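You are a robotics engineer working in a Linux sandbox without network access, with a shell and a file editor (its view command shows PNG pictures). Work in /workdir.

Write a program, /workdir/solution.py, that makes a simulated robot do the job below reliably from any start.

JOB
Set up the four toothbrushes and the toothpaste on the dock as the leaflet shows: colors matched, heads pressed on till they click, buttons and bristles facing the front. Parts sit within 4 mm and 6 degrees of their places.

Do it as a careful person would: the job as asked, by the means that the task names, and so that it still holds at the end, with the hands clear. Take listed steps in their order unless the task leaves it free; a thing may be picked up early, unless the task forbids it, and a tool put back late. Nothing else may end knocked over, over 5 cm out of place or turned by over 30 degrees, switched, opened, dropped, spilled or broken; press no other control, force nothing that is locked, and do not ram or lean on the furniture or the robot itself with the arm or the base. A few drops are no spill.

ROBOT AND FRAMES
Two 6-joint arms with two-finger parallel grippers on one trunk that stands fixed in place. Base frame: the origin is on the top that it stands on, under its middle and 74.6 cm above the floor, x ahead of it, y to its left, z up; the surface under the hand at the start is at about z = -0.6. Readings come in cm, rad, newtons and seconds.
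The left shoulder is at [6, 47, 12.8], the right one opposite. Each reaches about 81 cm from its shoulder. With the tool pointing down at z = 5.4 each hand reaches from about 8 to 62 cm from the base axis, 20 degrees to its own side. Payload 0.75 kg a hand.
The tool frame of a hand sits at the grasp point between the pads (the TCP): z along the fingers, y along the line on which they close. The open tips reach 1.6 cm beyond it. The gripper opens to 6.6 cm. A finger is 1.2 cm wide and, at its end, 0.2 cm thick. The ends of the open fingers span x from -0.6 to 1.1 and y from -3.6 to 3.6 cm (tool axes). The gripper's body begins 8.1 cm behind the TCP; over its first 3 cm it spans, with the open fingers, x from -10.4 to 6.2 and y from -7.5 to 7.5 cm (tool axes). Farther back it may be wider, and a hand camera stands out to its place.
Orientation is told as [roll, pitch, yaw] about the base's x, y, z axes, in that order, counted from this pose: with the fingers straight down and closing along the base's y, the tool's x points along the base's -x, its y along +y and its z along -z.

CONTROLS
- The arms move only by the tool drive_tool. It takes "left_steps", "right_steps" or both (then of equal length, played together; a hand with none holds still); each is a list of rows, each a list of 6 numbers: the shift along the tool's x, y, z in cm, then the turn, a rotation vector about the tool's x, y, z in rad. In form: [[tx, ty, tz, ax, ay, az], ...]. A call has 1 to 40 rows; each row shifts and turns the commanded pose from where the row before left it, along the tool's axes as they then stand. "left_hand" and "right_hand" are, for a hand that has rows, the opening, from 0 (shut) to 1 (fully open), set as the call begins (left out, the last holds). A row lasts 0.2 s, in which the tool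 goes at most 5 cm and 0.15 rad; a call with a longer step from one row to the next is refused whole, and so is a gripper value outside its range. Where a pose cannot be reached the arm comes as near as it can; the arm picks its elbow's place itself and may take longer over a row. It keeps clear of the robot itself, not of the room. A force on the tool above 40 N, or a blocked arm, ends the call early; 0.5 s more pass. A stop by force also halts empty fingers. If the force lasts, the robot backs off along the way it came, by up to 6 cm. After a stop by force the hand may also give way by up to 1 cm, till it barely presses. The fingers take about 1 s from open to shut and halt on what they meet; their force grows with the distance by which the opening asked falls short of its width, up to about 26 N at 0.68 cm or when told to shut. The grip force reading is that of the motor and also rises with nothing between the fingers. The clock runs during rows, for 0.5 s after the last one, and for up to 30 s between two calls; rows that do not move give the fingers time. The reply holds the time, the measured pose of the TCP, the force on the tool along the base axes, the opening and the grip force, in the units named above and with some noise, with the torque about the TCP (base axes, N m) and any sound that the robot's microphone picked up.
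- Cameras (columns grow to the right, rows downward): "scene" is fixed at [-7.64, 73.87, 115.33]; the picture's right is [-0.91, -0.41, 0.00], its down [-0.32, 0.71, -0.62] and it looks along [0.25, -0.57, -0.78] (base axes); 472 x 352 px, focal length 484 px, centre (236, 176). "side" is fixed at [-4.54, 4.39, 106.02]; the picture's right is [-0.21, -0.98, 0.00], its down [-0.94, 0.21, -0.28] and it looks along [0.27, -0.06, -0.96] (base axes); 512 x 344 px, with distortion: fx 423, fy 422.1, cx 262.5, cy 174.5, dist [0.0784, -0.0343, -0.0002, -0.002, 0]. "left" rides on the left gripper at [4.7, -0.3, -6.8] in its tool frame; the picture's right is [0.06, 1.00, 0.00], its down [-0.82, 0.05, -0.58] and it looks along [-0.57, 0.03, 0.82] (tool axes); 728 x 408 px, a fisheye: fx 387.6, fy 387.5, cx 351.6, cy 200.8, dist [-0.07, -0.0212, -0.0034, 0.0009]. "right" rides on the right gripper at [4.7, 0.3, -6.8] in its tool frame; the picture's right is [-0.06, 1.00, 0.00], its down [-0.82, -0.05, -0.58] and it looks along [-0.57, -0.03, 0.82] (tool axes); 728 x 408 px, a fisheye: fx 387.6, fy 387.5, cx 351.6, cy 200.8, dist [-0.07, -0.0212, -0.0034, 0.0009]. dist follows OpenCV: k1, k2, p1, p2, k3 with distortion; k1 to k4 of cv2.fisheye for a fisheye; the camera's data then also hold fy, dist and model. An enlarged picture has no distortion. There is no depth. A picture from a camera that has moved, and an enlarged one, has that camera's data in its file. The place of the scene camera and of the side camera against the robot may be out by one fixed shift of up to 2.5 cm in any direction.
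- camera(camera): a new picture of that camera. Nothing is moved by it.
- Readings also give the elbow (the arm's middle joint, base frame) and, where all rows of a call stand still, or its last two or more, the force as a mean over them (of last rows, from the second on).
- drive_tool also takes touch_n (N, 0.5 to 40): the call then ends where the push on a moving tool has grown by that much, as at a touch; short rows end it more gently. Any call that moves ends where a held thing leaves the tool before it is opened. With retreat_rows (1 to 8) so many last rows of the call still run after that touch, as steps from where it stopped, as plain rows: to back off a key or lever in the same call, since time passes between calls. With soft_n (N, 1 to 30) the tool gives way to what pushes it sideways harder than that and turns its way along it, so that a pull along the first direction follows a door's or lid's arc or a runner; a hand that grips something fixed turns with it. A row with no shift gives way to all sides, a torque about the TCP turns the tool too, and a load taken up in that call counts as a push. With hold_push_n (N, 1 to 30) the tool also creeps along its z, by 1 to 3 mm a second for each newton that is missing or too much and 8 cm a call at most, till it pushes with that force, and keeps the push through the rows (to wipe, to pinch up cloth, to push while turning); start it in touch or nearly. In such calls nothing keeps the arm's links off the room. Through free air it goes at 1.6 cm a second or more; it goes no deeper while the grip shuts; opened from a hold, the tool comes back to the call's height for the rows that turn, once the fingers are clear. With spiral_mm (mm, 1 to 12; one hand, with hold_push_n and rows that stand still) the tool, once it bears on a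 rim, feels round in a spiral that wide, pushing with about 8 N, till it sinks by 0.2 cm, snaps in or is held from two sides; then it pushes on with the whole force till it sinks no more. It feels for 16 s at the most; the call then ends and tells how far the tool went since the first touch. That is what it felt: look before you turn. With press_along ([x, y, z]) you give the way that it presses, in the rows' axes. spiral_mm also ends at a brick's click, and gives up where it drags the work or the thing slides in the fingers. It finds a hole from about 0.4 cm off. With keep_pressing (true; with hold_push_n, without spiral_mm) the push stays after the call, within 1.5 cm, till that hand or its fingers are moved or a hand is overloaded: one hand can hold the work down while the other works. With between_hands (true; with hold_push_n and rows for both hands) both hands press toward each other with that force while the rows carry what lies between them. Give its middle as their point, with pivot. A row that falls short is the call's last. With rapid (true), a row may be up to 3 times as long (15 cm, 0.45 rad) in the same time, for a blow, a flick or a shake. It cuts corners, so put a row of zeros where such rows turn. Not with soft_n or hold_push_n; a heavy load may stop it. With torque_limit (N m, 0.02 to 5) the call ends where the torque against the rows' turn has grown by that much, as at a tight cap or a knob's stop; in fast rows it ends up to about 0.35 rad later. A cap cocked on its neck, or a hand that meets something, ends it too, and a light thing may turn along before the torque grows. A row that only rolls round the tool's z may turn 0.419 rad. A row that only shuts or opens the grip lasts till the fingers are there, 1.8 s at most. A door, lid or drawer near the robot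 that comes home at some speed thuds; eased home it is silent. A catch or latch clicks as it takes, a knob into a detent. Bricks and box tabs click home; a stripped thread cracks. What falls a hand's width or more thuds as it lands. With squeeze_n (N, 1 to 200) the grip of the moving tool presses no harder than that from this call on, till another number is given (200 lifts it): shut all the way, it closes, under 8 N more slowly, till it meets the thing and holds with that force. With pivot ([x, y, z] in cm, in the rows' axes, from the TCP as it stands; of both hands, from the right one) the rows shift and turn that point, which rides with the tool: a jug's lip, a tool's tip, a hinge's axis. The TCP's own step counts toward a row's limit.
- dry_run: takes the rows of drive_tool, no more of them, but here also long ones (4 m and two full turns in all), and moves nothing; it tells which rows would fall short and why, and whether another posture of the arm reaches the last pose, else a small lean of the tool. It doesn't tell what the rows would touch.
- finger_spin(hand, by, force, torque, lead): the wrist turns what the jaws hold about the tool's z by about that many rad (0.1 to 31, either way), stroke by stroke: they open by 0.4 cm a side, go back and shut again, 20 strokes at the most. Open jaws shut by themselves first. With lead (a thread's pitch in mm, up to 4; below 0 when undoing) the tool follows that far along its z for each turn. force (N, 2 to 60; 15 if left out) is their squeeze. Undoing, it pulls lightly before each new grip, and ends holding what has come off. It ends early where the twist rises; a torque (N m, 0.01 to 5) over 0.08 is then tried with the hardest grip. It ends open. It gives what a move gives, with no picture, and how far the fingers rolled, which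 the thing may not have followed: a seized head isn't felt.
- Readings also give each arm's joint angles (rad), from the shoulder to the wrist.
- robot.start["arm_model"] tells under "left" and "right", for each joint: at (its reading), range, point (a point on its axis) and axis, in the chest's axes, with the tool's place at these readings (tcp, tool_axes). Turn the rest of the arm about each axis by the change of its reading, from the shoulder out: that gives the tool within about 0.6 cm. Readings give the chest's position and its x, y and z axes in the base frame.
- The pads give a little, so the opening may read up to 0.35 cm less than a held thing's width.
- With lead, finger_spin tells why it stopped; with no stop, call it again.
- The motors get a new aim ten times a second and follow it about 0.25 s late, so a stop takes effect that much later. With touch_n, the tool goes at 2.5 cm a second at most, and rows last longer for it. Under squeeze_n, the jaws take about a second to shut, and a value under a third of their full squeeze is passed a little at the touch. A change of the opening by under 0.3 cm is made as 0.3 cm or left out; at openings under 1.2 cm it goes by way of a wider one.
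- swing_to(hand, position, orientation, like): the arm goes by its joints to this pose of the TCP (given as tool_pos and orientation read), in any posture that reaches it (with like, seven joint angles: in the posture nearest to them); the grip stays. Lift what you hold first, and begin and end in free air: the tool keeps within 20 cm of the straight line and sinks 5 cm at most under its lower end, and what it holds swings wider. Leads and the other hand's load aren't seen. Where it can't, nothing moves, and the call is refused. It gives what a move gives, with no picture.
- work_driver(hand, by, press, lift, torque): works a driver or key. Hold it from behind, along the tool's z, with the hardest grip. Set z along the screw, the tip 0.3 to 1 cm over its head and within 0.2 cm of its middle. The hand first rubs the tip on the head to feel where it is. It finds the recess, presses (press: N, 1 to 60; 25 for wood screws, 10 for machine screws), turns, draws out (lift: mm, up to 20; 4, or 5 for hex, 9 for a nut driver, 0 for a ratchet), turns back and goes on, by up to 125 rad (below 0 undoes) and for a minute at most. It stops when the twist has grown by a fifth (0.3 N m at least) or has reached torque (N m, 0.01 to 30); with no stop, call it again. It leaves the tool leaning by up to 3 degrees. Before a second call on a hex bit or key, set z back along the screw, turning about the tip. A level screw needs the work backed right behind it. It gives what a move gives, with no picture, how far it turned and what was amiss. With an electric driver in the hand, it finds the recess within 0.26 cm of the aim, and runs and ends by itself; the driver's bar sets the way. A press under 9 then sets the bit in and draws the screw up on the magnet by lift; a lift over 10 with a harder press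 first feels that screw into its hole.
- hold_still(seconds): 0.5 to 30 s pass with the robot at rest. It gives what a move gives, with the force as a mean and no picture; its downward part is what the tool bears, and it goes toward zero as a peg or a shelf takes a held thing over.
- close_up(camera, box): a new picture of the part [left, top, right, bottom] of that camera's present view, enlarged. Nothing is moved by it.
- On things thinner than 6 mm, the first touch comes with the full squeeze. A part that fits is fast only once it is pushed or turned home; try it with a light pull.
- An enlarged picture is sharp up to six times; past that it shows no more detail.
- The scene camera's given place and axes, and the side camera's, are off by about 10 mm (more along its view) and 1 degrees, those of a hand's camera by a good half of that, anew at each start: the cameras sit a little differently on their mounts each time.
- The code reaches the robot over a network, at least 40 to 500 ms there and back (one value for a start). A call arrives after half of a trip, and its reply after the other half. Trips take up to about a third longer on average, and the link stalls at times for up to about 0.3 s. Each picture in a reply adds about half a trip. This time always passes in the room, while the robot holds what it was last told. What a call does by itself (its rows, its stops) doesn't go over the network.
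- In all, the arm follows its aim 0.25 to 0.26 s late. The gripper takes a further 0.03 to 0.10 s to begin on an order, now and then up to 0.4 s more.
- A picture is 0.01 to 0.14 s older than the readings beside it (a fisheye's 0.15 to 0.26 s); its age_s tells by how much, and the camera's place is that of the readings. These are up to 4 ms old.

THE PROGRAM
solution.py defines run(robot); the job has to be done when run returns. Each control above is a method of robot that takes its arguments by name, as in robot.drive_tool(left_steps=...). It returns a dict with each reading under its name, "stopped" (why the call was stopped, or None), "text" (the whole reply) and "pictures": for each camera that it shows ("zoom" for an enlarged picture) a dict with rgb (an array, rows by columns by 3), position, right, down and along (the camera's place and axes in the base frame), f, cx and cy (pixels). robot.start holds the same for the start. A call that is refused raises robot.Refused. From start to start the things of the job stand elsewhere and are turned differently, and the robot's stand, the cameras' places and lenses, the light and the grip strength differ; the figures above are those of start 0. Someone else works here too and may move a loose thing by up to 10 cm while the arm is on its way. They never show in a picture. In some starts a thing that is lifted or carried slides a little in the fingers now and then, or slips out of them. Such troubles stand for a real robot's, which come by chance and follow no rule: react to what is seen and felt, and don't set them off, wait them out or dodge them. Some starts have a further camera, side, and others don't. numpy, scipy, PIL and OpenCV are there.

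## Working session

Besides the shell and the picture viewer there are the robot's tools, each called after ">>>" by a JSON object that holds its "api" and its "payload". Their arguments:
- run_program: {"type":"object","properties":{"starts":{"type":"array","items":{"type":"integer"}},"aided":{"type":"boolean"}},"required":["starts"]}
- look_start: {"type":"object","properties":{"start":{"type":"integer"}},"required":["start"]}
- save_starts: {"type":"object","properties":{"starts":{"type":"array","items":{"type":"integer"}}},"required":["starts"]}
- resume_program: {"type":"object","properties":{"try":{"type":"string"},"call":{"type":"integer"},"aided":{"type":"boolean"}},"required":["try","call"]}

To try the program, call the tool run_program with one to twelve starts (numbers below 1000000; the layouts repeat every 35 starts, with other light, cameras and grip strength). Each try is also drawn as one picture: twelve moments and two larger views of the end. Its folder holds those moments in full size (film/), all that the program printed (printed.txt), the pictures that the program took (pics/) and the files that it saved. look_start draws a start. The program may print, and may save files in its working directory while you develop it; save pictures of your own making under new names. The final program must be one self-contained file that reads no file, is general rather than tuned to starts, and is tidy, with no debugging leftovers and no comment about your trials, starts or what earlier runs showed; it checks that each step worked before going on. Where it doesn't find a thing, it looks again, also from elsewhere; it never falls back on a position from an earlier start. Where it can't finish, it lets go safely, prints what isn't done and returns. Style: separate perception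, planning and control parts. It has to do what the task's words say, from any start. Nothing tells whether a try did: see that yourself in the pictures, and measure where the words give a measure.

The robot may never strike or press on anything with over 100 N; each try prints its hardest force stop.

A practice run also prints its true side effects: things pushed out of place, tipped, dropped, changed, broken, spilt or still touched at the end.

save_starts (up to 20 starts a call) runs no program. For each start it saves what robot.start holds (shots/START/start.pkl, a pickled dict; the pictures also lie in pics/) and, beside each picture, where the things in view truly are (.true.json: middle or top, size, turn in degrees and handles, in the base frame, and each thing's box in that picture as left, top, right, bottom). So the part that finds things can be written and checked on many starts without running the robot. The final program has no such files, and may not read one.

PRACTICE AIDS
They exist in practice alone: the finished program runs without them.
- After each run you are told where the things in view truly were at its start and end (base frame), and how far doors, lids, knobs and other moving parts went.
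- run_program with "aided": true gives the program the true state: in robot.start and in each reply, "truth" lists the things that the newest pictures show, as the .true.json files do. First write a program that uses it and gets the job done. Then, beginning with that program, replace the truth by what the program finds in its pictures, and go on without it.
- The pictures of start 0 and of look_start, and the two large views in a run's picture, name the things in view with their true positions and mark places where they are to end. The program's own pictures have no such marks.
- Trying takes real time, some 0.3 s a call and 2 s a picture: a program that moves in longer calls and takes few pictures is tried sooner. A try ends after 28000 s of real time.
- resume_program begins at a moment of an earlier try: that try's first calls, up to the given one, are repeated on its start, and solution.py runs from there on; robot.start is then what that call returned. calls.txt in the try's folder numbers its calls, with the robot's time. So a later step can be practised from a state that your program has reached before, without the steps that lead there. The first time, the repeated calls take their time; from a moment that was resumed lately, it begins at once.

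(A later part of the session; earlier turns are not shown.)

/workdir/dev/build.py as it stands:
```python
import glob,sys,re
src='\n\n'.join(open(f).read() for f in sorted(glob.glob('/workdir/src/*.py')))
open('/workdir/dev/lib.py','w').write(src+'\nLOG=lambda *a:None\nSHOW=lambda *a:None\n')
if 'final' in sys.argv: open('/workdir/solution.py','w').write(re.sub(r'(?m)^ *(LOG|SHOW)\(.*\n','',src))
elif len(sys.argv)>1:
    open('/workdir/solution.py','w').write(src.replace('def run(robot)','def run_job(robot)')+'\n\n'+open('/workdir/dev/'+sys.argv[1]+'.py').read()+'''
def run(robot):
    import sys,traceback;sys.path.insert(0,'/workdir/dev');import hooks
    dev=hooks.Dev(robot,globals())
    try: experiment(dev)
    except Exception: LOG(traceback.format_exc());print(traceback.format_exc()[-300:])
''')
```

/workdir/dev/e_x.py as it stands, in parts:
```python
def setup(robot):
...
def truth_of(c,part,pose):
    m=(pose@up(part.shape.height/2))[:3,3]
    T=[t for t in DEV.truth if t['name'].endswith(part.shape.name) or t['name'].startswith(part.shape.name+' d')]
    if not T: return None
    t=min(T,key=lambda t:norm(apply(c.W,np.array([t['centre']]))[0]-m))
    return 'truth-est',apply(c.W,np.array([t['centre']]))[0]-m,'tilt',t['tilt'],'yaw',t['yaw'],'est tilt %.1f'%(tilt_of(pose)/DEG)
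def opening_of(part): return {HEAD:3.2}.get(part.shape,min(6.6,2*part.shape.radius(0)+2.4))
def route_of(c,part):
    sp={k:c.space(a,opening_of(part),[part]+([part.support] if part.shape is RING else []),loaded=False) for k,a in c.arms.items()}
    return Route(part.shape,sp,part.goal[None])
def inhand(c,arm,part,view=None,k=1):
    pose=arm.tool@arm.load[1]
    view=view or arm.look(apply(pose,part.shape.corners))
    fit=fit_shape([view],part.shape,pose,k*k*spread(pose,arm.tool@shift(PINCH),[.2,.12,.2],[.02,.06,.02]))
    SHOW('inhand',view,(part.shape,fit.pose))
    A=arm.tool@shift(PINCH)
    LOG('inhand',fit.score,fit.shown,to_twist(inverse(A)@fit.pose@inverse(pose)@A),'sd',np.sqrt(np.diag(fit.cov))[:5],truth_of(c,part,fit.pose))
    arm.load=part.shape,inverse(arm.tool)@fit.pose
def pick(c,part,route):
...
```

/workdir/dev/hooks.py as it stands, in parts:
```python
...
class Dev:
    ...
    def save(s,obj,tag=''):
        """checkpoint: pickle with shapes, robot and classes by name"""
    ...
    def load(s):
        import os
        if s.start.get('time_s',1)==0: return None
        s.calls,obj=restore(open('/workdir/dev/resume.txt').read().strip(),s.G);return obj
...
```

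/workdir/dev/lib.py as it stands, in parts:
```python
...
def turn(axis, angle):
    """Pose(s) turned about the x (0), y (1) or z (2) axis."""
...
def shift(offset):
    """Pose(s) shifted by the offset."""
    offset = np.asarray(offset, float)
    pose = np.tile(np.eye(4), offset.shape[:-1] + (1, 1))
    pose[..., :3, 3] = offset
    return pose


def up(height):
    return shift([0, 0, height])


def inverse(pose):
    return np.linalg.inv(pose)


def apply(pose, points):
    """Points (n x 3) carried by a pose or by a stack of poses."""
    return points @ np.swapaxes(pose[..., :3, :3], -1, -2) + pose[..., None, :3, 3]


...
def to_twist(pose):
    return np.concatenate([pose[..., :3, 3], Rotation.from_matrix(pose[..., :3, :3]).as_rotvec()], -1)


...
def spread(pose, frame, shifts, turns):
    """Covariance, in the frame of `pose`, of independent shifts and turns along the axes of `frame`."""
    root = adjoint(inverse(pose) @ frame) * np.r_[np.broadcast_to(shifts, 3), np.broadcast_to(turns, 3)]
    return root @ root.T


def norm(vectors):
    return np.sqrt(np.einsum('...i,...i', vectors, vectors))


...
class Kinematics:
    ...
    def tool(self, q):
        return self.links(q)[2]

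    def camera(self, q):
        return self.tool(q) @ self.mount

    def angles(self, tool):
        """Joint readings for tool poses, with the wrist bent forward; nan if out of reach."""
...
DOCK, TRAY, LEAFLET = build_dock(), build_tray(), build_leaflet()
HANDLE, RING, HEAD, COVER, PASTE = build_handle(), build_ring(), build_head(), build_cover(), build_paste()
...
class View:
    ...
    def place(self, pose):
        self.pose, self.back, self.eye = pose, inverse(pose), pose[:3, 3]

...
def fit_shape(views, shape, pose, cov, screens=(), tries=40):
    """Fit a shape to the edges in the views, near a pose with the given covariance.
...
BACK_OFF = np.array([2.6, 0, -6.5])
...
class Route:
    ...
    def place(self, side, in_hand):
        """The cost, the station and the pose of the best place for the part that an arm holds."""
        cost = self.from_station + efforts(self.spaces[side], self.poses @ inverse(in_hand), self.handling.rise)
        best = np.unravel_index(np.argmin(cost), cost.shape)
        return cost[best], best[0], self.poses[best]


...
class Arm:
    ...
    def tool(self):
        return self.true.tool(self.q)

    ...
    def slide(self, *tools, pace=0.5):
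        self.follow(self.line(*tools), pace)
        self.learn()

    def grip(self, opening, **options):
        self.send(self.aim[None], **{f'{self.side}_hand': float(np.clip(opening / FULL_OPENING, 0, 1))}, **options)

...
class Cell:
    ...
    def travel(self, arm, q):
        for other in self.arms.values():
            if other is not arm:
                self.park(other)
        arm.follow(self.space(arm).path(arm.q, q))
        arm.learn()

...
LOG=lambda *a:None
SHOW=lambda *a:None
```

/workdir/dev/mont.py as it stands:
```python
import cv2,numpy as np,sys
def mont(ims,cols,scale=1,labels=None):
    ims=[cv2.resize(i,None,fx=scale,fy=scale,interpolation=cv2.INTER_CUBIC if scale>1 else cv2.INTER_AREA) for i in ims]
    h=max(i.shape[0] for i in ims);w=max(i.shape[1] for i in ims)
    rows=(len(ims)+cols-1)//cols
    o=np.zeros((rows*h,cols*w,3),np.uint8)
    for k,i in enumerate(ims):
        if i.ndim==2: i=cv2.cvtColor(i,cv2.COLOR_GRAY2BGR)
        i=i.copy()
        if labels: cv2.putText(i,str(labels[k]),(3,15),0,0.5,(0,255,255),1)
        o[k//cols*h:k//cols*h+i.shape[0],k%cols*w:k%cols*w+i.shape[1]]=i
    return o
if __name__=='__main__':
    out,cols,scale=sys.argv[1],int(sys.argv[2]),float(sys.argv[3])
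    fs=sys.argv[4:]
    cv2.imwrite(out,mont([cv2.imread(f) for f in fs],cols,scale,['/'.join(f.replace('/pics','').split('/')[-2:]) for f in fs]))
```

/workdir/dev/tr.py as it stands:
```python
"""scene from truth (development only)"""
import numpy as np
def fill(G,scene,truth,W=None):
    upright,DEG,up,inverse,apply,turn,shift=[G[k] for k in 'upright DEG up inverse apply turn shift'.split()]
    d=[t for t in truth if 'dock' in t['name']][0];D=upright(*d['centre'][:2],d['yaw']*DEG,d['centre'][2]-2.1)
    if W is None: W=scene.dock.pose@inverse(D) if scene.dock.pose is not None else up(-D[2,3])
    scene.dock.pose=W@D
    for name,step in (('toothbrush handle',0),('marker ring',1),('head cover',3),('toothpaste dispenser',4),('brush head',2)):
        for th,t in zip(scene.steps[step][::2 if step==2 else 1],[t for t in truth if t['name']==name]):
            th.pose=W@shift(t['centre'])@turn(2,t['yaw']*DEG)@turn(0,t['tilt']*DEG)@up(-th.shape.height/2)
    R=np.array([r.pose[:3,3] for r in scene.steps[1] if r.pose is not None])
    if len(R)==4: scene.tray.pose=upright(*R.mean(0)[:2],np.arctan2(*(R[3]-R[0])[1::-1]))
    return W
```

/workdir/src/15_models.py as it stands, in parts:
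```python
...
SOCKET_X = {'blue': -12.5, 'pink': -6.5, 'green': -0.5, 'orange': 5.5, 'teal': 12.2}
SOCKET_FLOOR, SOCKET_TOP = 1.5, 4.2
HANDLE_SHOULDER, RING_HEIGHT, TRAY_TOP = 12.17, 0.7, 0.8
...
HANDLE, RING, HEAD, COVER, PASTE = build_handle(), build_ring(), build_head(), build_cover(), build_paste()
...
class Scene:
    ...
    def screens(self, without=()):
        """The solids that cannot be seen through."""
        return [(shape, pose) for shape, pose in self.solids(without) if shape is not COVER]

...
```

View /workdir/view/a.png

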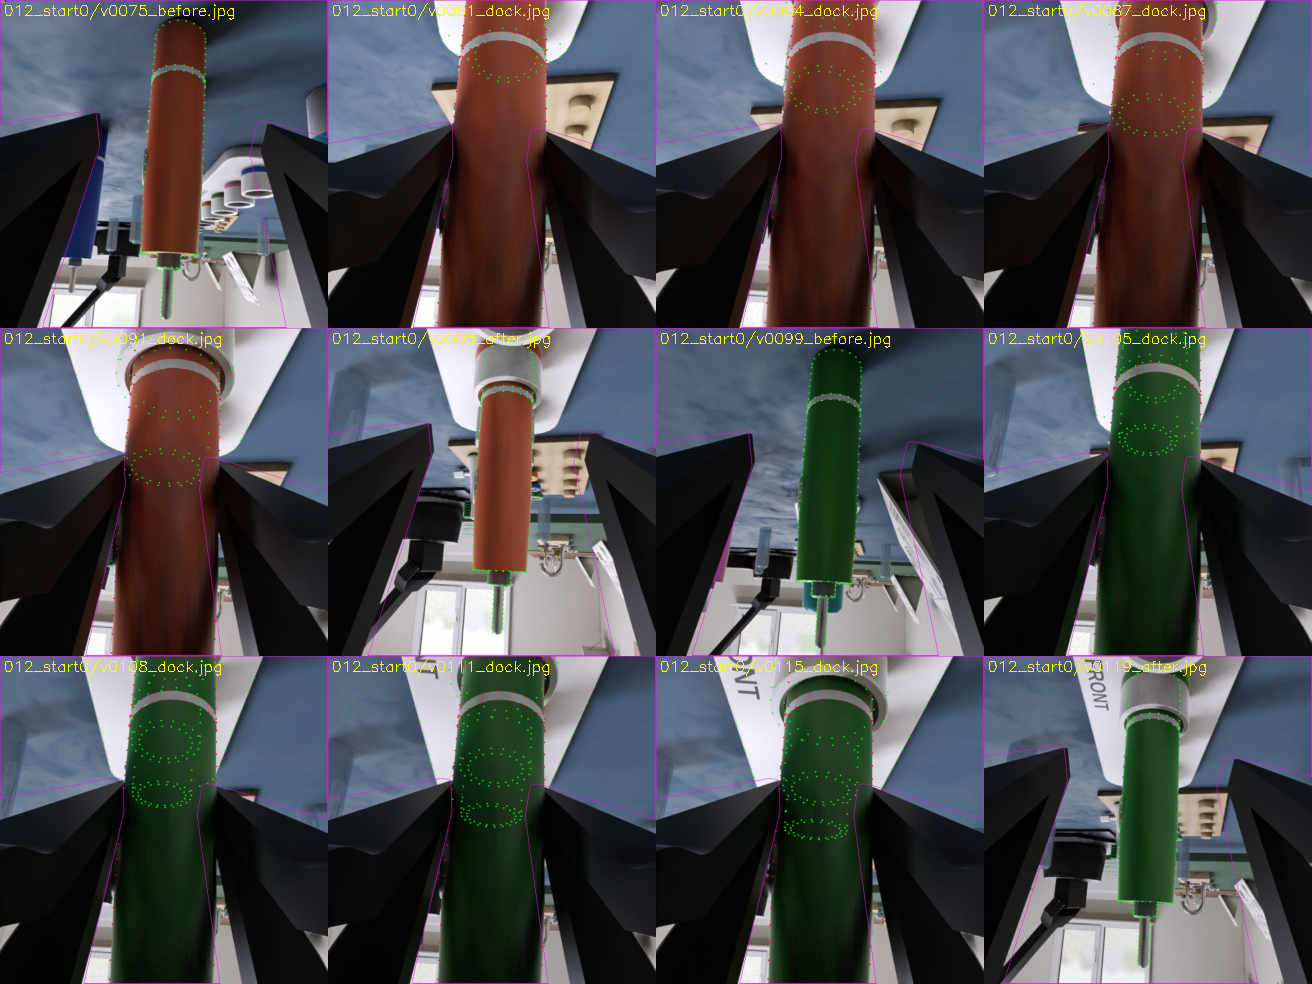

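```bash
cd /workdir && for s in 0 15 21; do echo == $s; grep -A1 " state" runs/012_start$s/log.txt | cut -c1-220; grep -A1 " shut " runs/012_start$s/log.txt | grep inhand | cut -c18-85;  grep " seen " runs/012_start$s/log.txt | cut -c18-85; grep -E "go (3.1|2.2)" runs/012_start$s/log.txt | cut -c18-50 | paste - -; done; cat dev/g_fing.py | head -40
```

```text
== 0
  48  109.0     5 state [ 0.002  0.007  0.    -0.026  0.005  0.021  0.08  -0.11   0.32   0.005 -0.008  0.001  0.359  0.146 -0.697  0.001 -0.007 -0.004  0.003  0.005  0.005 -0.046  0.024 -0.02  -0.08   0.11   0.238 -0.001
 -0.     0.001 -0.211 -0.498  0.385 -0.002 -0.    -0.001 31.189  2.143 -1.787] [0.01  0.003 0.002 0.001 0.001 0.008 0.548 0.429 0.086 0.002 0.002 0.009 0.052 0.037 0.051 0.001 0.005 0.007 0.01  0.003 0.002 0.001 0.001 0.
 inhand 0.846 0.513 [ 0.016  0.254 -0.026 -0.002  0.004  0.002] sd [
 inhand 0.831 0.513 [ 0.023  0.245  0.034  0.002 -0.002 -0.001] sd [
 inhand 0.858 0.539 [-0.024  0.312 -0.04  -0.002  0.007  0.001] sd [
 inhand 0.764 0.899 [-0.01   0.201 -0.097  0.005 -0.005 -0.001] sd [
 seen 0.845 1.0 ('truth-est', array([-0.169,  0.081, -0.309]), 'tilt
 seen 0.824 1.0 ('truth-est', array([-0.168,  0.062, -0.385]), 'tilt
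 seen 0.815 1.0 ('truth-est', array([-0.206, -0.009, -0.285]), 'tilt
 seen 0.793 1.0 ('truth-est', array([-0.109, -0.112, -0.125]), 'tilt
 go 3.1 [ 0.157  0.202  3.287  0.	 go 2.2 [ 0.131  0.021  2.349  0.
 go 3.1 [ 0.022  0.154  3.215  0.	 go 2.2 [ 0.03   0.025  2.324  0.
 go 3.1 [ 0.069  0.082  3.182  0.	 go 2.2 [ 0.083 -0.078  1.984 -0.
 go 3.1 [0.063 0.073 3.145 0.002 	 go 2.2 [ 0.033 -0.016  2.153  0.
== 15
  48   96.6     5 state [-0.003  0.003 -0.002 -0.001  0.001 -0.044  0.155 -0.2    0.132 -0.001 -0.004 -0.001 -0.098 -0.015 -0.519 -0.     0.001 -0.     0.013 -0.006  0.011 -0.075 -0.004 -0.025 -0.155  0.2    0.094 -0.005
  0.003  0.005  0.076  0.362 -0.051 -0.002 -0.003 -0.003 25.229  6.685  0.484] [0.01  0.003 0.002 0.001 0.001 0.008 0.552 0.432 0.077 0.002 0.001 0.009 0.052 0.037 0.049 0.001 0.005 0.006 0.01  0.004 0.003 0.001 0.002 0.
 inhand 0.835 0.849 [-0.028 -0.024 -0.058 -0.016  0.001  0.003] sd [
 inhand 0.853 0.851 [ 0.035  0.043 -0.043  0.001 -0.001 -0.   ] sd [
 inhand 0.869 0.857 [-0.017  0.071 -0.139 -0.002 -0.002  0.   ] sd [
 inhand 0.829 0.848 [ 0.047  0.057 -0.052 -0.007 -0.003  0.001] sd [
 seen 0.836 1.0 ('truth-est', array([-0.065,  0.031,  0.017]), 'tilt
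 seen 0.86 1.0 ('truth-est', array([ 0.017, -0.02 , -0.03 ]), 'tilt'
 seen 0.873 1.0 ('truth-est', array([0.002, 0.044, 0.072]), 'tilt', 
 seen 0.844 1.0 ('truth-est', array([-0.012,  0.061,  0.018]), 'tilt
 go 3.1 [ 0.017  0.037  3.221 -0.	 go 2.2 [-0.036 -0.048  2.051 -0.
 go 3.1 [ 0.101  0.111  3.064  0.	 go 2.2 [-0.043 -0.034  2.175 -0.
 go 3.1 [ 0.041 -0.095  3.174 -0.	 go 2.2 [ 0.008  0.015  2.09  -0.
 go 3.1 [-0.023 -0.079  3.216 -0.	 go 2.2 [ 0.087  0.039  2.169  0.
== 21
  48  103.8     5 state [-0.001 -0.003  0.002 -0.009 -0.009  0.012 -0.15   0.188 -0.161 -0.003  0.004 -0.001 -0.116  0.135 -0.672  0.001 -0.     0.    -0.007 -0.009 -0.003  0.037  0.02   0.008  0.15  -0.188 -0.058 -0.004
  0.003 -0.003 -0.309  0.037 -0.888  0.001 -0.008 -0.005 23.264  2.215 -2.215] [0.01  0.003 0.002 0.001 0.001 0.008 0.551 0.43  0.078 0.002 0.001 0.009 0.051 0.036 0.048 0.001 0.005 0.006 0.01  0.003 0.002 0.001 0.001 0.
 inhand 0.879 0.62 [-0.06  -0.125 -0.113  0.006 -0.001 -0.003] sd [0
 inhand 0.879 0.464 [-0.018  0.016 -0.069 -0.012 -0.005  0.009] sd [
 inhand 0.823 0.848 [ 0.017  0.005 -0.092 -0.017 -0.001  0.004] sd [
 inhand 0.803 0.842 [ 0.056 -0.019 -0.049  0.003 -0.002 -0.001] sd [
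 seen 0.863 0.982 ('truth-est', array([-0.313,  0.077, -0.01 ]), 'ti
 seen 0.812 1.0 ('truth-est', array([-0.278,  0.11 , -0.016]), 'tilt
 seen 0.843 1.0 ('truth-est', array([-0.151,  0.061, -0.076]), 'tilt
 seen 0.87 1.0 ('truth-est', array([-0.265,  0.014, -0.049]), 'tilt'
 go 3.1 [-0.066  0.079  3.143 -0.	 go 2.2 [-0.036  0.049  1.958 -0.
 go 3.1 [ 0.029  0.069  3.132  0.	 go 2.2 [ 0.067  0.035  2.19   0.
 go 3.1 [ 0.068  0.026  3.264  0.	 go 2.2 [-0.002  0.087  2.211  0.
 go 3.1 [ 0.077  0.086  3.12   0.	 go 2.2 [ 0.088  0.037  2.215  0.
from geo import *
# finger edges in tool frame, camera fixed by calibration
def make(p,w):
    s=Shape()
    for sg in (1,-1):
        y=w/2+p['y']
        A=np.array([p['xf'],sg*(y+p['t']),p['z']]);B=np.array([p['xf'],sg*y,p['z']]);C=np.array([p['xb'],sg*(y+p['yb']),p['zb']])
        s.line([A+3*np.array([.275,sg*p['so'],-1]),A],.15).line([A,B,C],.05).line([C,C+3*np.array([-p['sb'],sg*p['si'],-1])],.15)
    return s
P=dict(y=0,t=.2,z=1.6,zb=1.6,yb=0,xf=.8,xb=-.2,so=.48,sb=.44,si=.1)
V=[]
for no in (0,5,10,23):
    v,_=loadviews('006',no);V+=v[::4]
v,_=loadviews('007',0);own=[a for a in v if a.tag.startswith('own')];V+=own[:2]*8
for v in V: v.place(v.mount)
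names=list(P);x=np.array(list(P.values()))
for sig in (12,10,8,6,5,4,3,3):
    A=[];b=[]
    for v in V:
        e=make(dict(zip(names,x)),v.width).marks;ok=v.shows(e[:,:3])
        px,n,J=edge_motion(v,np.eye(4),e[ok]);off,st=v.edges_across(px,n,int(3*sig+3))
        w=st**8*np.exp(-.5*(off/sig)**2);k=w.argmax(1);r=off[np.arange(len(k)),k];w=np.sqrt(w.max(1))
        G=np.stack([((make(dict(zip(names,x+1e-5*d)),v.width).marks[ok,:3]-e[ok,:3])/1e-5*J[:,:3]).sum(1) for d in np.eye(len(x))],1)
        A.append(G*w[:,None]);b.append(r*w)
    A=np.vstack(A);b=np.concatenate(b);x+=np.linalg.solve(A.T@A+np.eye(len(x))*1e3,A.T@b)
    print(b.std(),dict(zip(names,np.round(x,3).tolist())))
P=dict(zip(names,x))
for v in V[:62:4]:
    f=fit_shape([v],make(P,v.width),np.eye(4),spread(np.eye(4),np.eye(4),.2,.002));print(round(f.score,2),to_twist(f.pose))
cv2.imwrite('/workdir/view/a.png',mont([draw(v,make(P,v.width),np.eye(4)) for v in (V[0],V[20],own[0],own[2])],2,.7))
```

```bash
cd /workdir && sed -i 's/^SOCKET_FLOOR, SOCKET_TOP = 1.5, 4.2/SOCKET_FLOOR, SOCKET_TOP = 1.42, 4.2/' src/15_models.py
cat >> dev/e_x.py <<'EOF'
class Put:
    def __init__(s,c,part,support=None):
        s.c,s.part,s.sc=c,part,c.scene;s.route=route_of(c,part);s.arm=pick(c,part,s.route);s.sup=part.support
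        cost,_,goal=s.route.place(s.arm.side,s.arm.load[1]);s.seat=inverse(s.sup.pose)@goal;s.rise=s.route.handling.rise;LOG('place',cost)
        c.travel(s.arm,s.arm.true.angles(up(s.rise+1.5)@goal@inverse(s.arm.load[1])))
    @property
    def goal(s): return s.sup.pose@s.seat
    @property
    def pose(s): return s.arm.tool@s.arm.load[1]
    def rel(s): return to_twist(inverse(s.goal)@s.pose)
    def go(s,h,pace=.15): s.arm.slide(s.goal@up(h)@inverse(s.arm.load[1]),pace=pace);LOG('go',h,s.rel(),s.arm.reply[s.arm.side+'_force'],s.arm.width,[l for l in s.arm.reply['text'].split('\n') if 'sound' in l or 'click' in l])
    def look(s):
        arm,sh=s.arm,s.part.shape
        view=arm.look(np.vstack([apply(s.goal,RING.corners*[1.3,1.3,-3]),apply(s.pose,sh.corners*[1.3,1.3,.7])]))
        inhand(s.c,arm,s.part,view,.5)
        fit=fit_shape([view],s.sup.shape,s.sup.pose,spread(s.sup.pose,s.goal,[.2,.2,.1],[.003,.003,.003]),s.sc.screens([s.sup])+[(sh,s.pose)]*(sh is not COVER))
        LOG('support',fit.score,fit.shown,to_twist(inverse(s.goal)@fit.pose@s.seat))
        if fit.score>.5: s.sup.pose=fit.pose
        SHOW('sup',view,(s.sup.shape,fit.pose),(sh,s.pose));LOG('rel',s.rel())
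    def leave(s):
        arm,part=s.arm,s.part;goal=s.goal
        part.pose=goal;arm.load=None;arm.grip(opening_of(part));arm.slide(arm.tool@shift(BACK_OFF))
        view=arm.look(apply(goal,part.shape.corners*1.5-[0,0,1]));fit=fit_shape([view],part.shape,goal,spread(goal,goal,[.1,.1,.4],[.02,.02,.001]),s.sc.screens([part]));SHOW('after',view,(part.shape,fit.pose))
        LOG('AFTER',fit.score,to_twist(inverse(goal)@fit.pose),truth_of(s.c,part,fit.pose));part.seated=True
        if fit.score>.5: part.pose=fit.pose
        arm.grip(6.6);DEV.save(s.c,part.name)
EOF
cat dev/e_x.py > dev/e_h.py; cat >> dev/e_h.py <<'EOF'
def experiment(robot):
    c=setup(robot);sc=c.scene
    for part in sorted(sc.steps[1],key=lambda p:-norm(p.goal[:3,3]-sc.bases['right'][:3,3])):
        p=Put(c,part);p.look();p.go(3.1);p.look();p.go(1.2);p.look();p.go(.1);p.look();p.leave()
EOF
python3 dev/build.py e_h; ls runs/012_start15/cp*; tail -3 runs/012_start15/calls.txt | cut -c1-150; echo /workdir/runs/012_start15/cp0169.pkl > dev/resume.txt
```

```text
runs/012_start15/cp0073.pkl
runs/012_start15/cp0097.pkl
runs/012_start15/cp0121.pkl
runs/012_start15/cp0145.pkl
runs/012_start15/cp0169.pkl
167 291.5 s drive_tool
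168 291.6 s close_up
169 292.7 s drive_tool
```

>>> {"api": "resume_program", "payload": {"try": "012_start15", "call": 169, "aided": true}}

```text
start 15: the program ran to its end; ended at 396 s after 77 calls; force stops 0; side effects: none; picture: runs/013_start15/film.png
truly, at the start (base frame, cm): charging dock middle [25.3, 7.0, 1.3], turned 28.0 degrees; toothbrush handle middle [7.1, 33.5, 6.7], turned -100.0 degrees; marker ring middle [34.9, -23.7, 0.9], turned -79.0 degrees; head cover middle [14.6, -17.8, 3.4], turned -3.0 degrees; toothbrush handle middle [11.8, 26.1, 6.7], turned -49.0 degrees; marker ring middle [32.8, -12.9, 0.9], turned -79.0 degrees; head cover middle [11.0, -23.6, 3.4], turned -78.0 degrees; toothbrush handle middle [19.9, 47.7, 6.7], turned -111.0 degrees; marker ring middle [36.0, -29.1, 0.9], turned -79.0 degrees; head cover middle [48.2, -24.1, 3.4], turned 69.0 degrees; toothbrush handle middle [30.7, 29.0, 6.7], turned -45.0 degrees; marker ring middle [33.9, -18.3, 0.9], turned -79.0 degrees; head cover middle [36.6, -37.3, 3.4], turned 135.0 degrees; toothpaste dispenser middle [23.3, 25.3, 6.3], turned 42.0 degrees; brush head middle [28.5, -19.3, 3.8], turned -79.0 degrees; brush head middle [30.6, -30.1, 3.8], turned -79.0 degrees
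truly, at the end (base frame, cm): charging dock middle [25.3, 7.0, 1.3], turned 28.0 degrees; toothbrush handle middle [14.3, 1.1, 8.1], turned 27.0 degrees; marker ring middle [14.3, 1.2, 13.1], turned -109.0 degrees; head cover middle [14.6, -17.8, 3.4], turned -3.0 degrees; toothbrush handle middle [19.6, 4.0, 8.1], turned 27.0 degrees; marker ring middle [19.6, 3.9, 13.1], turned 177.0 degrees; head cover middle [11.0, -23.6, 3.4], turned -78.0 degrees; toothbrush handle middle [24.8, 6.7, 8.1], turned 28.0 degrees; marker ring middle [24.9, 6.7, 13.1], turned -169.0 degrees; head cover middle [48.2, -24.1, 3.4], turned 69.0 degrees; toothbrush handle middle [30.1, 9.6, 8.1], turned 28.0 degrees; marker ring middle [30.2, 9.6, 13.1], turned -163.0 degrees; head cover middle [36.6, -37.3, 3.4], turned 135.0 degrees; toothpaste dispenser middle [23.3, 25.3, 6.3], turned 42.0 degrees; brush head middle [28.1, -19.6, 3.8], turned -80.0 degrees; brush head middle [30.1, -30.4, 3.8], turned -79.0 degrees
```

```bash
cd /workdir && cat runs/013_start15/log.txt | sed -n 1,44p | sed 's/ sd \[[^]]*\]//; s/truth-est., array//' | cut -c1-5,18-170; python3 dev/mont.py view/a.png 6 0.33 $(ls runs/013_start15/v*.jpg | grep -v 'inhand' | head -18)
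```

```text
 169  PICK orange ring right 0.543 pitch 60.0 [ 33.766 -18.725   3.226]
 173  seen 0.455 1.0 ('([0.029, 0.044, 0.072]), 'tilt', 0, 'yaw', -79.0, 'est tilt 0.3')
 174  at [ 0.064 -0.027  0.002  0.002  0.     0.001]
 175  shut 2.48 33.4 [ 0.057 -0.017  0.084  0.002  0.002  0.001]
 177  inhand 0.51 0.736 [-0.129 -0.034  0.05  -0.003  0.027  0.002] ('([ 0.077, -0.087,  0.081]), 'tilt', 0, 'yaw', -79.0, 'est tilt 1.5')
 177  place 0.165
 179  inhand 0.523 0.736 [ 0.048  0.005 -0.152 -0.001 -0.019  0.001] ('([-0.047,  0.111, -0.14 ]), 'tilt', 1, 'yaw', -162.0, 'est tilt 0.9')
 179  support 0.749 0.45 [-0.035  0.007  0.046 -0.011 -0.005 -0.   ]
 179  rel [ 0.132 -0.075  4.278 -0.003  0.021  0.008]
 180  go 3.1 [ 0.002 -0.029  2.969  0.001 -0.     0.002] [-2.6, -7.1, 0.5] 2.48 []
 181  inhand 0.56 0.736 [-0.04  -0.005  0.151  0.002  0.02  -0.001] ('([-0.155,  0.046, -0.09 ]), 'tilt', 0, 'yaw', -162.0, 'est tilt 1.5')
 181  support 0.784 0.45 [ 0.117  0.101 -0.224  0.002 -0.     0.   ]
 181  rel [-0.198 -0.159  3.054  0.014 -0.017  0.002]
 182  go 1.2 [-0.103 -0.041  1.218  0.004 -0.003 -0.001] [9.4, 23.7, 2.9] 2.48 []
 183  inhand 0.491 0.736 [-0.002 -0.001  0.006  0.001  0.001 -0.001] ('([-0.189, -0.003, -0.046]), 'tilt', 1, 'yaw', -162.0, 'est tilt 0.7')
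 183  support 0.862 0.314 [-0.002 -0.003  0.223 -0.001 -0.001  0.   ]
 183  rel [-0.1   -0.032  0.985  0.009 -0.003 -0.001]
 184  go 0.1 [ 0.039  0.035  0.175  0.002 -0.001  0.003] [8.7, 22.3, 2.4] 2.48 []
 185  inhand 0.485 0.736 [ 0.002 -0.    -0.007  0.001  0.    -0.001] ('([-0.178, -0.   , -0.104]), 'tilt', 1, 'yaw', -162.0, 'est tilt 0.5')
 185  support 0.839 0.331 [ 0.077  0.038 -0.024 -0.     0.001 -0.   ]
 185  rel [-0.047 -0.005  0.167  0.006 -0.003  0.002]
 188  AFTER 0.661 [-0.034  0.016 -0.025 -0.004  0.005 -0.   ] ('([ 0.031,  0.127, -0.112]), 'tilt', 0, 'yaw', -163.0, 'est tilt 0.4')
 189  CHECKPOINT orange ring
 189  PICK green ring right 0.617 pitch 75.0 [ 35.652 -29.43    3.204]
 192  seen 0.526 1.0 ('([-0.003, -0.006,  0.027]), 'tilt', 0, 'yaw', -79.0, 'est tilt 0.1')
 193  at [-0.132  0.174 -0.026 -0.003 -0.     0.005]
 194  shut 2.47 33.1 [-0.138  0.17   0.036 -0.003  0.002  0.004]
 196  inhand 0.467 0.764 [-0.145 -0.044  0.306  0.015 -0.055 -0.004] ('([ 0.218, -0.13 ,  0.357]), 'tilt', 1, 'yaw', -79.0, 'est tilt 3.4')
 196  place 0.281
 198  inhand 0.588 0.764 [-0.01  -0.012  0.038 -0.009 -0.005  0.002] ('([-0.267, -0.169,  0.109]), 'tilt', 3, 'yaw', -171.0, 'est tilt 0.6')
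 198  support 0.813 0.604 [-0.09   0.024  0.021 -0.004 -0.006 -0.   ]
 198  rel [-0.1   -0.199  4.566 -0.011  0.002  0.011]
 199  go 3.1 [-0.097 -0.051  2.953 -0.001 -0.001 -0.003] [10.6, 27.8, 8.1] 2.47 []
 200  inhand 0.605 0.764 [ 0.001 -0.003 -0.004 -0.007 -0.001  0.002] ('([-0.178, -0.132,  0.128]), 'tilt', 3, 'yaw', -172.0, 'est tilt 0.5')
 200  support 0.79 0.48 [ 0.043  0.039 -0.118 -0.005 -0.001 -0.   ]
 200  rel [-0.133 -0.114  3.066  0.    -0.005 -0.003]
 201  go 1.2 [ 0.07   0.036  1.192 -0.     0.003  0.001] [9.3, 27.0, 4.4] 2.47 []
 202  inhand 0.542 0.764 [-0.006 -0.009  0.016 -0.003 -0.004  0.001] ('([-0.189, -0.174,  0.105]), 'tilt', 3, 'yaw', -172.0, 'est tilt 0.5')
 202  support 0.732 0.509 [ 0.004  0.009  0.079 -0.004  0.001  0.   ]
 202  rel [ 0.061  0.012  1.109 -0.     0.001  0.   ]
 203  go 0.1 [-0.042 -0.046  0.389 -0.007  0.004  0.001] [4.4, 13.5, 2.7] 2.47 []
 204  inhand 0.532 0.764 [ 0.064  0.013 -0.165  0.001  0.021 -0.   ] ('([-0.177, -0.042,  0.085]), 'tilt', 3, 'yaw', -172.0, 'est tilt 0.4')
 204  support 0.77 0.53 [-0.121  0.009  0.057  0.    -0.    -0.   ]
 204  rel [ 0.099  0.057  0.474  0.014 -0.003 -0.003]
```

View /workdir/view/a.png

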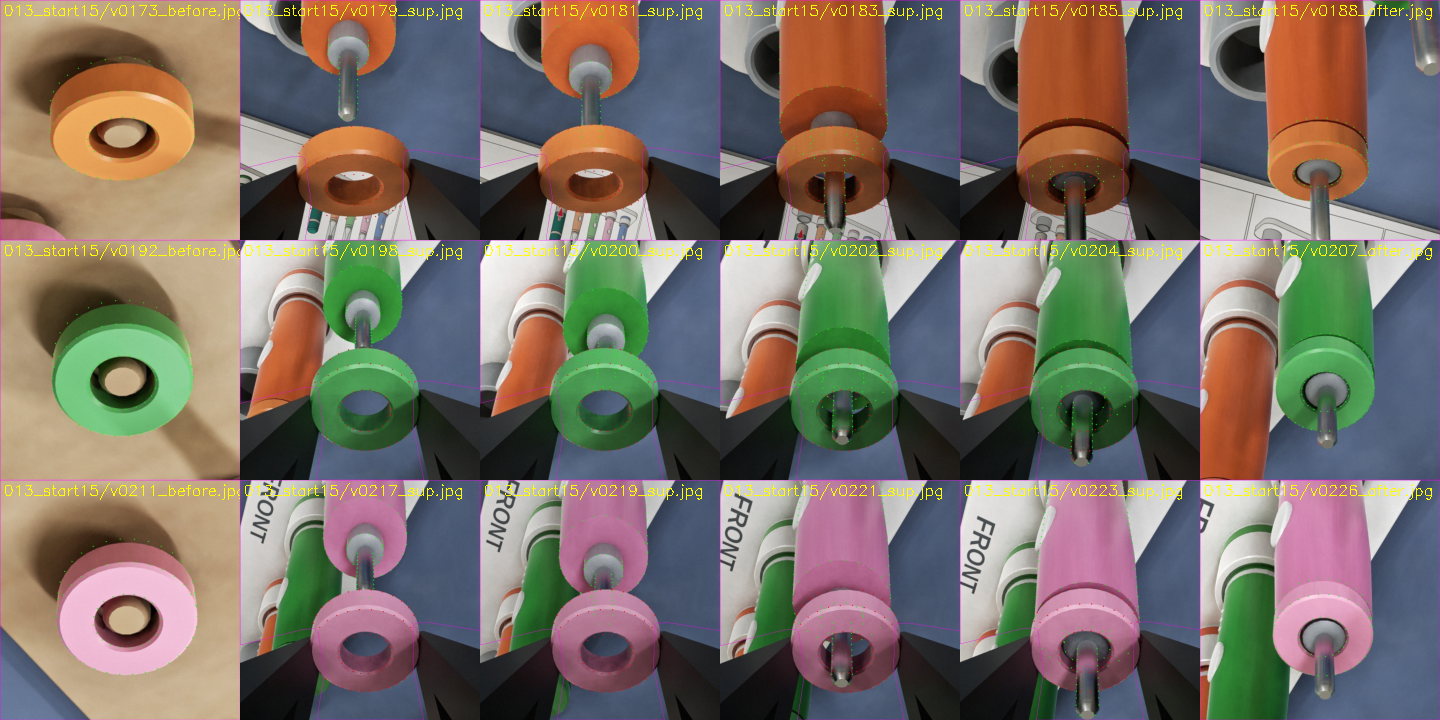

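```bash
cd /workdir && cat dev/e_x.py > dev/e_h.py; cat >> dev/e_h.py <<'EOF'
def experiment(robot):
    c=setup(robot);sc=c.scene
    for h in sc.steps[2][::2]: h.pose=shift([-.4,-.3,0])@h.pose
    part=sc.steps[2][2]
    p=Put(c,part);p.look();p.go(2.5);p.look();p.go(1.4);p.look()
    for h in (.8,.4,0,-.4,-.8,-1.3,-1.8):
        p.go(h);p.look()
    LOG(p.arm.reply['text'],list(p.arm.reply))
    p.go(p.rel()[2]);p.leave()
    part=sc.steps[2][0]
    p=Put(c,part);p.look();p.go(2.5);p.look();p.go(1.1);p.look();p.leave()
EOF
python3 dev/build.py e_h; ls runs/013_start15/cp*; tail -1 runs/013_start15/calls.txt | cut -c1-150; echo /workdir/runs/013_start15/cp0246.pkl > dev/resume.txt
```

```text
runs/013_start15/cp0189.pkl
runs/013_start15/cp0208.pkl
runs/013_start15/cp0227.pkl
runs/013_start15/cp0246.pkl
246 395.5 s drive_tool
```

>>> {"api": "resume_program", "payload": {"try": "013_start15", "call": 246, "aided": true}}

```text
start 15: the program ran to its end; ended at 456 s after 49 calls; force stops 0; side effects: none; picture: runs/014_start15/film.png
truly, at the start (base frame, cm): charging dock middle [25.3, 7.0, 1.3], turned 28.0 degrees; toothbrush handle middle [7.1, 33.5, 6.7], turned -100.0 degrees; marker ring middle [34.9, -23.7, 0.9], turned -79.0 degrees; head cover middle [14.6, -17.8, 3.4], turned -3.0 degrees; toothbrush handle middle [11.8, 26.1, 6.7], turned -49.0 degrees; marker ring middle [32.8, -12.9, 0.9], turned -79.0 degrees; head cover middle [11.0, -23.6, 3.4], turned -78.0 degrees; toothbrush handle middle [19.9, 47.7, 6.7], turned -111.0 degrees; marker ring middle [36.0, -29.1, 0.9], turned -79.0 degrees; head cover middle [48.2, -24.1, 3.4], turned 69.0 degrees; toothbrush handle middle [30.7, 29.0, 6.7], turned -45.0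 degrees; marker ring middle [33.9, -18.3, 0.9], turned -79.0 degrees; head cover middle [36.6, -37.3, 3.4], turned 135.0 degrees; toothpaste dispenser middle [23.3, 25.3, 6.3], turned 42.0 degrees; brush head middle [28.5, -19.3, 3.8], turned -79.0 degrees; brush head middle [30.6, -30.1, 3.8], turned -79.0 degrees
truly, at the end (base frame, cm): charging dock middle [25.3, 7.0, 1.3], turned 28.0 degrees; toothbrush handle middle [14.3, 1.1, 8.1], turned 27.0 degrees; marker ring middle [14.3, 1.2, 13.1], turned -109.0 degrees; head cover middle [14.6, -17.8, 3.4], turned -3.0 degrees; toothbrush handle middle [19.6, 4.0, 8.1], turned 27.0 degrees; marker ring middle [19.6, 3.9, 13.1], turned 177.0 degrees; head cover middle [11.0, -23.6, 3.4], turned -78.0 degrees; toothbrush handle middle [24.8, 6.8, 8.1], turned 24.0 degrees; marker ring middle [24.8, 6.8, 13.1], turned -174.0 degrees; head cover middle [48.2, -24.1, 3.4], turned 69.0 degrees; toothbrush handle middle [30.1, 9.6, 8.1], turned 28.0 degrees; marker ring middle [30.2, 9.6, 13.1], turned -163.0 degrees; head cover middle [36.6, -37.3, 3.4], turned 135.0 degrees; toothpaste dispenser middle [23.3, 25.3, 6.3], turned 42.0 degrees; brush head middle [14.3, 1.0, 18.7], turned 29.0 degrees; brush head middle [31.3, -31.3, 3.8], turned -51.0 degrees
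```

```bash
cd /workdir && cat runs/014_start15/log.txt | grep -E "PICK|seen| at |shut|inhand|AFTER|sound" | sed 's/ sd \[[^]]*\]//; s/truth-est., array//' | cut -c1-5,18-400 | awk 'NR<8||NR>14'; python3 dev/mont.py view/a.png 6 0.33 $(ls runs/014_start15/v*.jpg | head -3) $(ls runs/014_start15/v*.jpg | tail -9)
```

```text
 246  PICK green head right 0.257 pitch 60.0 [ 29.88  -30.683   4.956]
 249  seen 0.775 0.69 ('([ 0.019, -0.033,  0.33 ]), 'tilt', 0, 'yaw', -79.0, 'est tilt 0.1')
 250  at [ 0.069  0.097 -0.185 -0.003  0.005 -0.003]
 251  shut 0.0 25.2 [-0.042  0.116 -0.067 -0.011 -0.    -0.001]
 253  inhand 0.239 0.614 [-0.006 -0.017 -0.021  0.074  0.011 -0.045] ('([ 1.291, -0.665, -3.003]), 'tilt', 2, 'yaw', -51.0, 'est tilt 5.4')
 255  inhand 0.074 0.614 [ 0.028  0.071  0.046 -0.008 -0.011  0.005] ('([  3.766, -27.156, -17.26 ]), 'tilt', 0, 'yaw', -77.0, 'est tilt 1.2')
 257  inhand 0.092 0.591 [-0.075  0.021 -0.121 -0.004  0.002  0.003] ('([  3.806, -27.115, -16.307]), 'tilt', 0, 'yaw', -77.0, 'est tilt 0.6')
 273  inhand 0.293 0.562 [-0.148  0.013 -0.007 -0.005 -0.037  0.001] ('([  3.856, -27.121, -11.901]), 'tilt', 0, 'yaw', -77.0, 'est tilt 2.4')
 277  AFTER 0.101 [ 0.011  0.036  0.083 -0.004 -0.005 -0.   ] ('([  3.814, -26.973, -13.769]), 'tilt', 0, 'yaw', -77.0, 'est tilt 0.4')
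 278  PICK blue head right 0.261 pitch 75.0 [ 28.005 -19.966   4.954]
 281  seen 0.803 0.69 ('([-0.224,  0.261,  0.382]), 'tilt', 0, 'yaw', -77.0, 'est tilt 0.3')
 282  at [ 0.114 -0.018  0.002  0.004  0.004 -0.004]
 283  shut 1.01 32.8 [ 0.097  0.044 -0.004 -0.001  0.002 -0.004]
 285  inhand 0.882 0.665 [ 0.131 -0.026 -0.175 -0.003  0.011  0.001] ('([-0.125,  0.082,  0.255]), 'tilt', 0, 'yaw', -79.0, 'est tilt 0.5')
 287  inhand 0.853 0.665 [ 0.01  -0.    -0.011 -0.    -0.002  0.   ] ('([-0.183, -0.092,  0.035]), 'tilt', 1, 'yaw', 29.0, 'est tilt 0.7')
 289  inhand 0.86 0.665 [-0.012  0.001  0.015  0.     0.003 -0.   ] ('([-0.203, -0.111,  0.053]), 'tilt', 1, 'yaw', 29.0, 'est tilt 0.5')
 291  inhand 0.86 0.665 [ 0.003 -0.001 -0.005 -0.    -0.001  0.   ] ('([-0.173, -0.086,  0.013]), 'tilt', 1, 'yaw', 29.0, 'est tilt 1.0')
 294  AFTER 0.254 [-0.226  0.084  0.06   0.001  0.027 -0.   ] ('([0.038, 0.007, 1.212]), 'tilt', 2, 'yaw', 29.0, 'est tilt 1.7')
```

View /workdir/view/a.png

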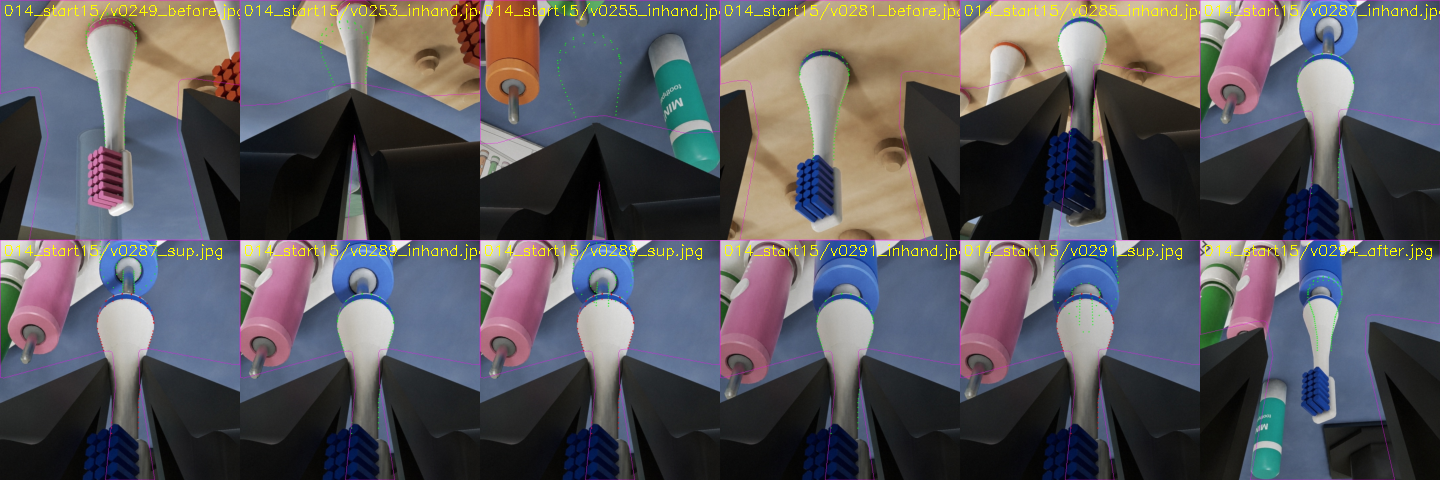

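```bash
cd /workdir && cat > solution.py <<'EOF'
import cv2
def run(robot):
    def see(i):
        r=robot.camera(camera='right');cv2.imwrite('w%d.png'%i,r['pictures']['right']['rgb'][...,::-1])
        print(i,[(t['centre'],t['yaw'],t['tilt']) for t in r['truth'] if t['name']=='brush head'])
    see(0)
    for i,w in enumerate((2.4,1.9,1.5,1.1,0)):
        r=robot.drive_tool(right_steps=[[0]*6],right_hand=w/6.6);print(r['right_width'],r['right_grasp_force']);see(i+1)
EOF
```

```text
(no output)
```

>>> {"api": "resume_program", "payload": {"try": "014_start15", "call": 250, "aided": true}}

```text
start 15: the program ran to its end; ended at 410 s after 11 calls; force stops 0; side effects: tb pink head is still touched; tb orange head is still touched; picture: runs/015_start15/film.png
truly, at the start (base frame, cm): charging dock middle [25.3, 7.0, 1.3], turned 28.0 degrees; toothbrush handle middle [7.1, 33.5, 6.7], turned -100.0 degrees; marker ring middle [34.9, -23.7, 0.9], turned -79.0 degrees; head cover middle [14.6, -17.8, 3.4], turned -3.0 degrees; toothbrush handle middle [11.8, 26.1, 6.7], turned -49.0 degrees; marker ring middle [32.8, -12.9, 0.9], turned -79.0 degrees; head cover middle [11.0, -23.6, 3.4], turned -78.0 degrees; toothbrush handle middle [19.9, 47.7, 6.7], turned -111.0 degrees; marker ring middle [36.0, -29.1, 0.9], turned -79.0 degrees; head cover middle [48.2, -24.1, 3.4], turned 69.0 degrees; toothbrush handle middle [30.7, 29.0, 6.7], turned -45.0 degrees; marker ring middle [33.9, -18.3, 0.9], turned -79.0 degrees; head cover middle [36.6, -37.3, 3.4], turned 135.0 degrees; toothpaste dispenser middle [23.3, 25.3, 6.3], turned 42.0 degrees; brush head middle [28.5, -19.3, 3.8], turned -79.0 degrees; brush head middle [30.6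, -30.1, 3.8], turned -79.0 degrees
truly, at the end (base frame, cm): charging dock middle [25.3, 7.0, 1.3], turned 28.0 degrees; toothbrush handle middle [14.3, 1.1, 8.1], turned 27.0 degrees; marker ring middle [14.3, 1.2, 13.1], turned -109.0 degrees; head cover middle [14.6, -17.8, 3.4], turned -3.0 degrees; toothbrush handle middle [19.6, 4.0, 8.1], turned 27.0 degrees; marker ring middle [19.6, 3.9, 13.1], turned 177.0 degrees; head cover middle [11.0, -23.6, 3.4], turned -78.0 degrees; toothbrush handle middle [24.8, 6.7, 8.1], turned 28.0 degrees; marker ring middle [24.9, 6.7, 13.1], turned -169.0 degrees; head cover middle [48.2, -24.1, 3.4], turned 69.0 degrees; toothbrush handle middle [30.1, 9.6, 8.1], turned 28.0 degrees; marker ring middle [30.2, 9.6, 13.1], turned -163.0 degrees; head cover middle [36.6, -37.3, 3.4], turned 135.0 degrees; toothpaste dispenser middle [23.3, 25.3, 6.3], turned 42.0 degrees; brush head middle [28.8, -20.0, 3.8], turned -79.0 degrees; brush head middle [30.9, -31.1, 3.8], turned -80.0 degrees
0 [([29.0, -19.7, 3.8], -78.0, 0), ([31.3, -30.4, 3.8], -78.0, 0)]
2.38 0.1
1 [([29.0, -19.7, 3.8], -78.0, 0), ([31.3, -30.4, 3.8], -78.0, 1)]
1.91 0.2
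2 [([29.0, -19.7, 3.8], -78.0, 0), ([31.1, -30.7, 3.8], -80.0, 4)]
1.51 0.2
3 [([28.9, -19.8, 3.8], -78.0, 0), ([31.0, -30.9, 3.8], -80.0, 5)]
1.12 0.0
4 [([28.8, -20.0, 3.8], -78.0, 0), ([30.9, -31.1, 3.8], -79.0, 6)]
0.88 33.1
5 [([28.8, -20.0, 3.8], -79.0, 0), ([30.9, -31.1, 3.8], -80.0, 6)]
```

```bash
cd /workdir
cat dev/e_x.py > dev/e_h.py; cat >> dev/e_h.py <<'EOF'
def experiment(robot):
    c=setup(robot);sc=c.scene;part=sc.steps[2][0];arm=c.arms['right']
    s=Put.__new__(Put);s.c,s.part,s.sc,s.arm,s.sup,s.seat=c,part,sc,arm,part.support,part.seat
    def T(): LOG('T',[(t['name'][-4:],t['centre'],t['yaw'],t['tilt']) for t in DEV.truth if norm(np.array(t['centre'][:2])-[14.3,1.1])<2])
    arm.grip(3.2);arm.slide(arm.tool@shift(-BACK_OFF));arm.grip(0)
    arm.load=HEAD,inverse(arm.tool)@up(1.2)@s.goal;s.look();T()
    t=arm.tool;g=s.goal
    for a in (.35,.7,.35,0):
        arm.slide(g@turn(2,a)@inverse(g)@t,pace=.3);s.look();T()
    for h in (.8,.4,0,-.4,-.8,-1.3,-1.8):
        s.go(h);s.look();T()
    LOG(arm.reply['text'],list(arm.reply))
    s.go(s.rel()[2]);t=arm.tool
    for a in (.2,0):
        arm.slide(g@turn(2,a)@inverse(g)@t,pace=.3);s.look();T()
    s.go(s.rel()[2]+.8);s.look();T();s.go(s.rel()[2]-.8)
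    s.leave();T()
    for part in (sc.steps[3][0],):
        p=Put(c,part);p.look();p.go(8);p.look();p.go(5.5);p.look();p.go(1.5);p.look();p.go(.2);p.look();p.leave();T()
EOF
python3 dev/build.py e_h; echo /workdir/runs/014_start15/cp0295.pkl > dev/resume.txt
```

```text
(no output)
```

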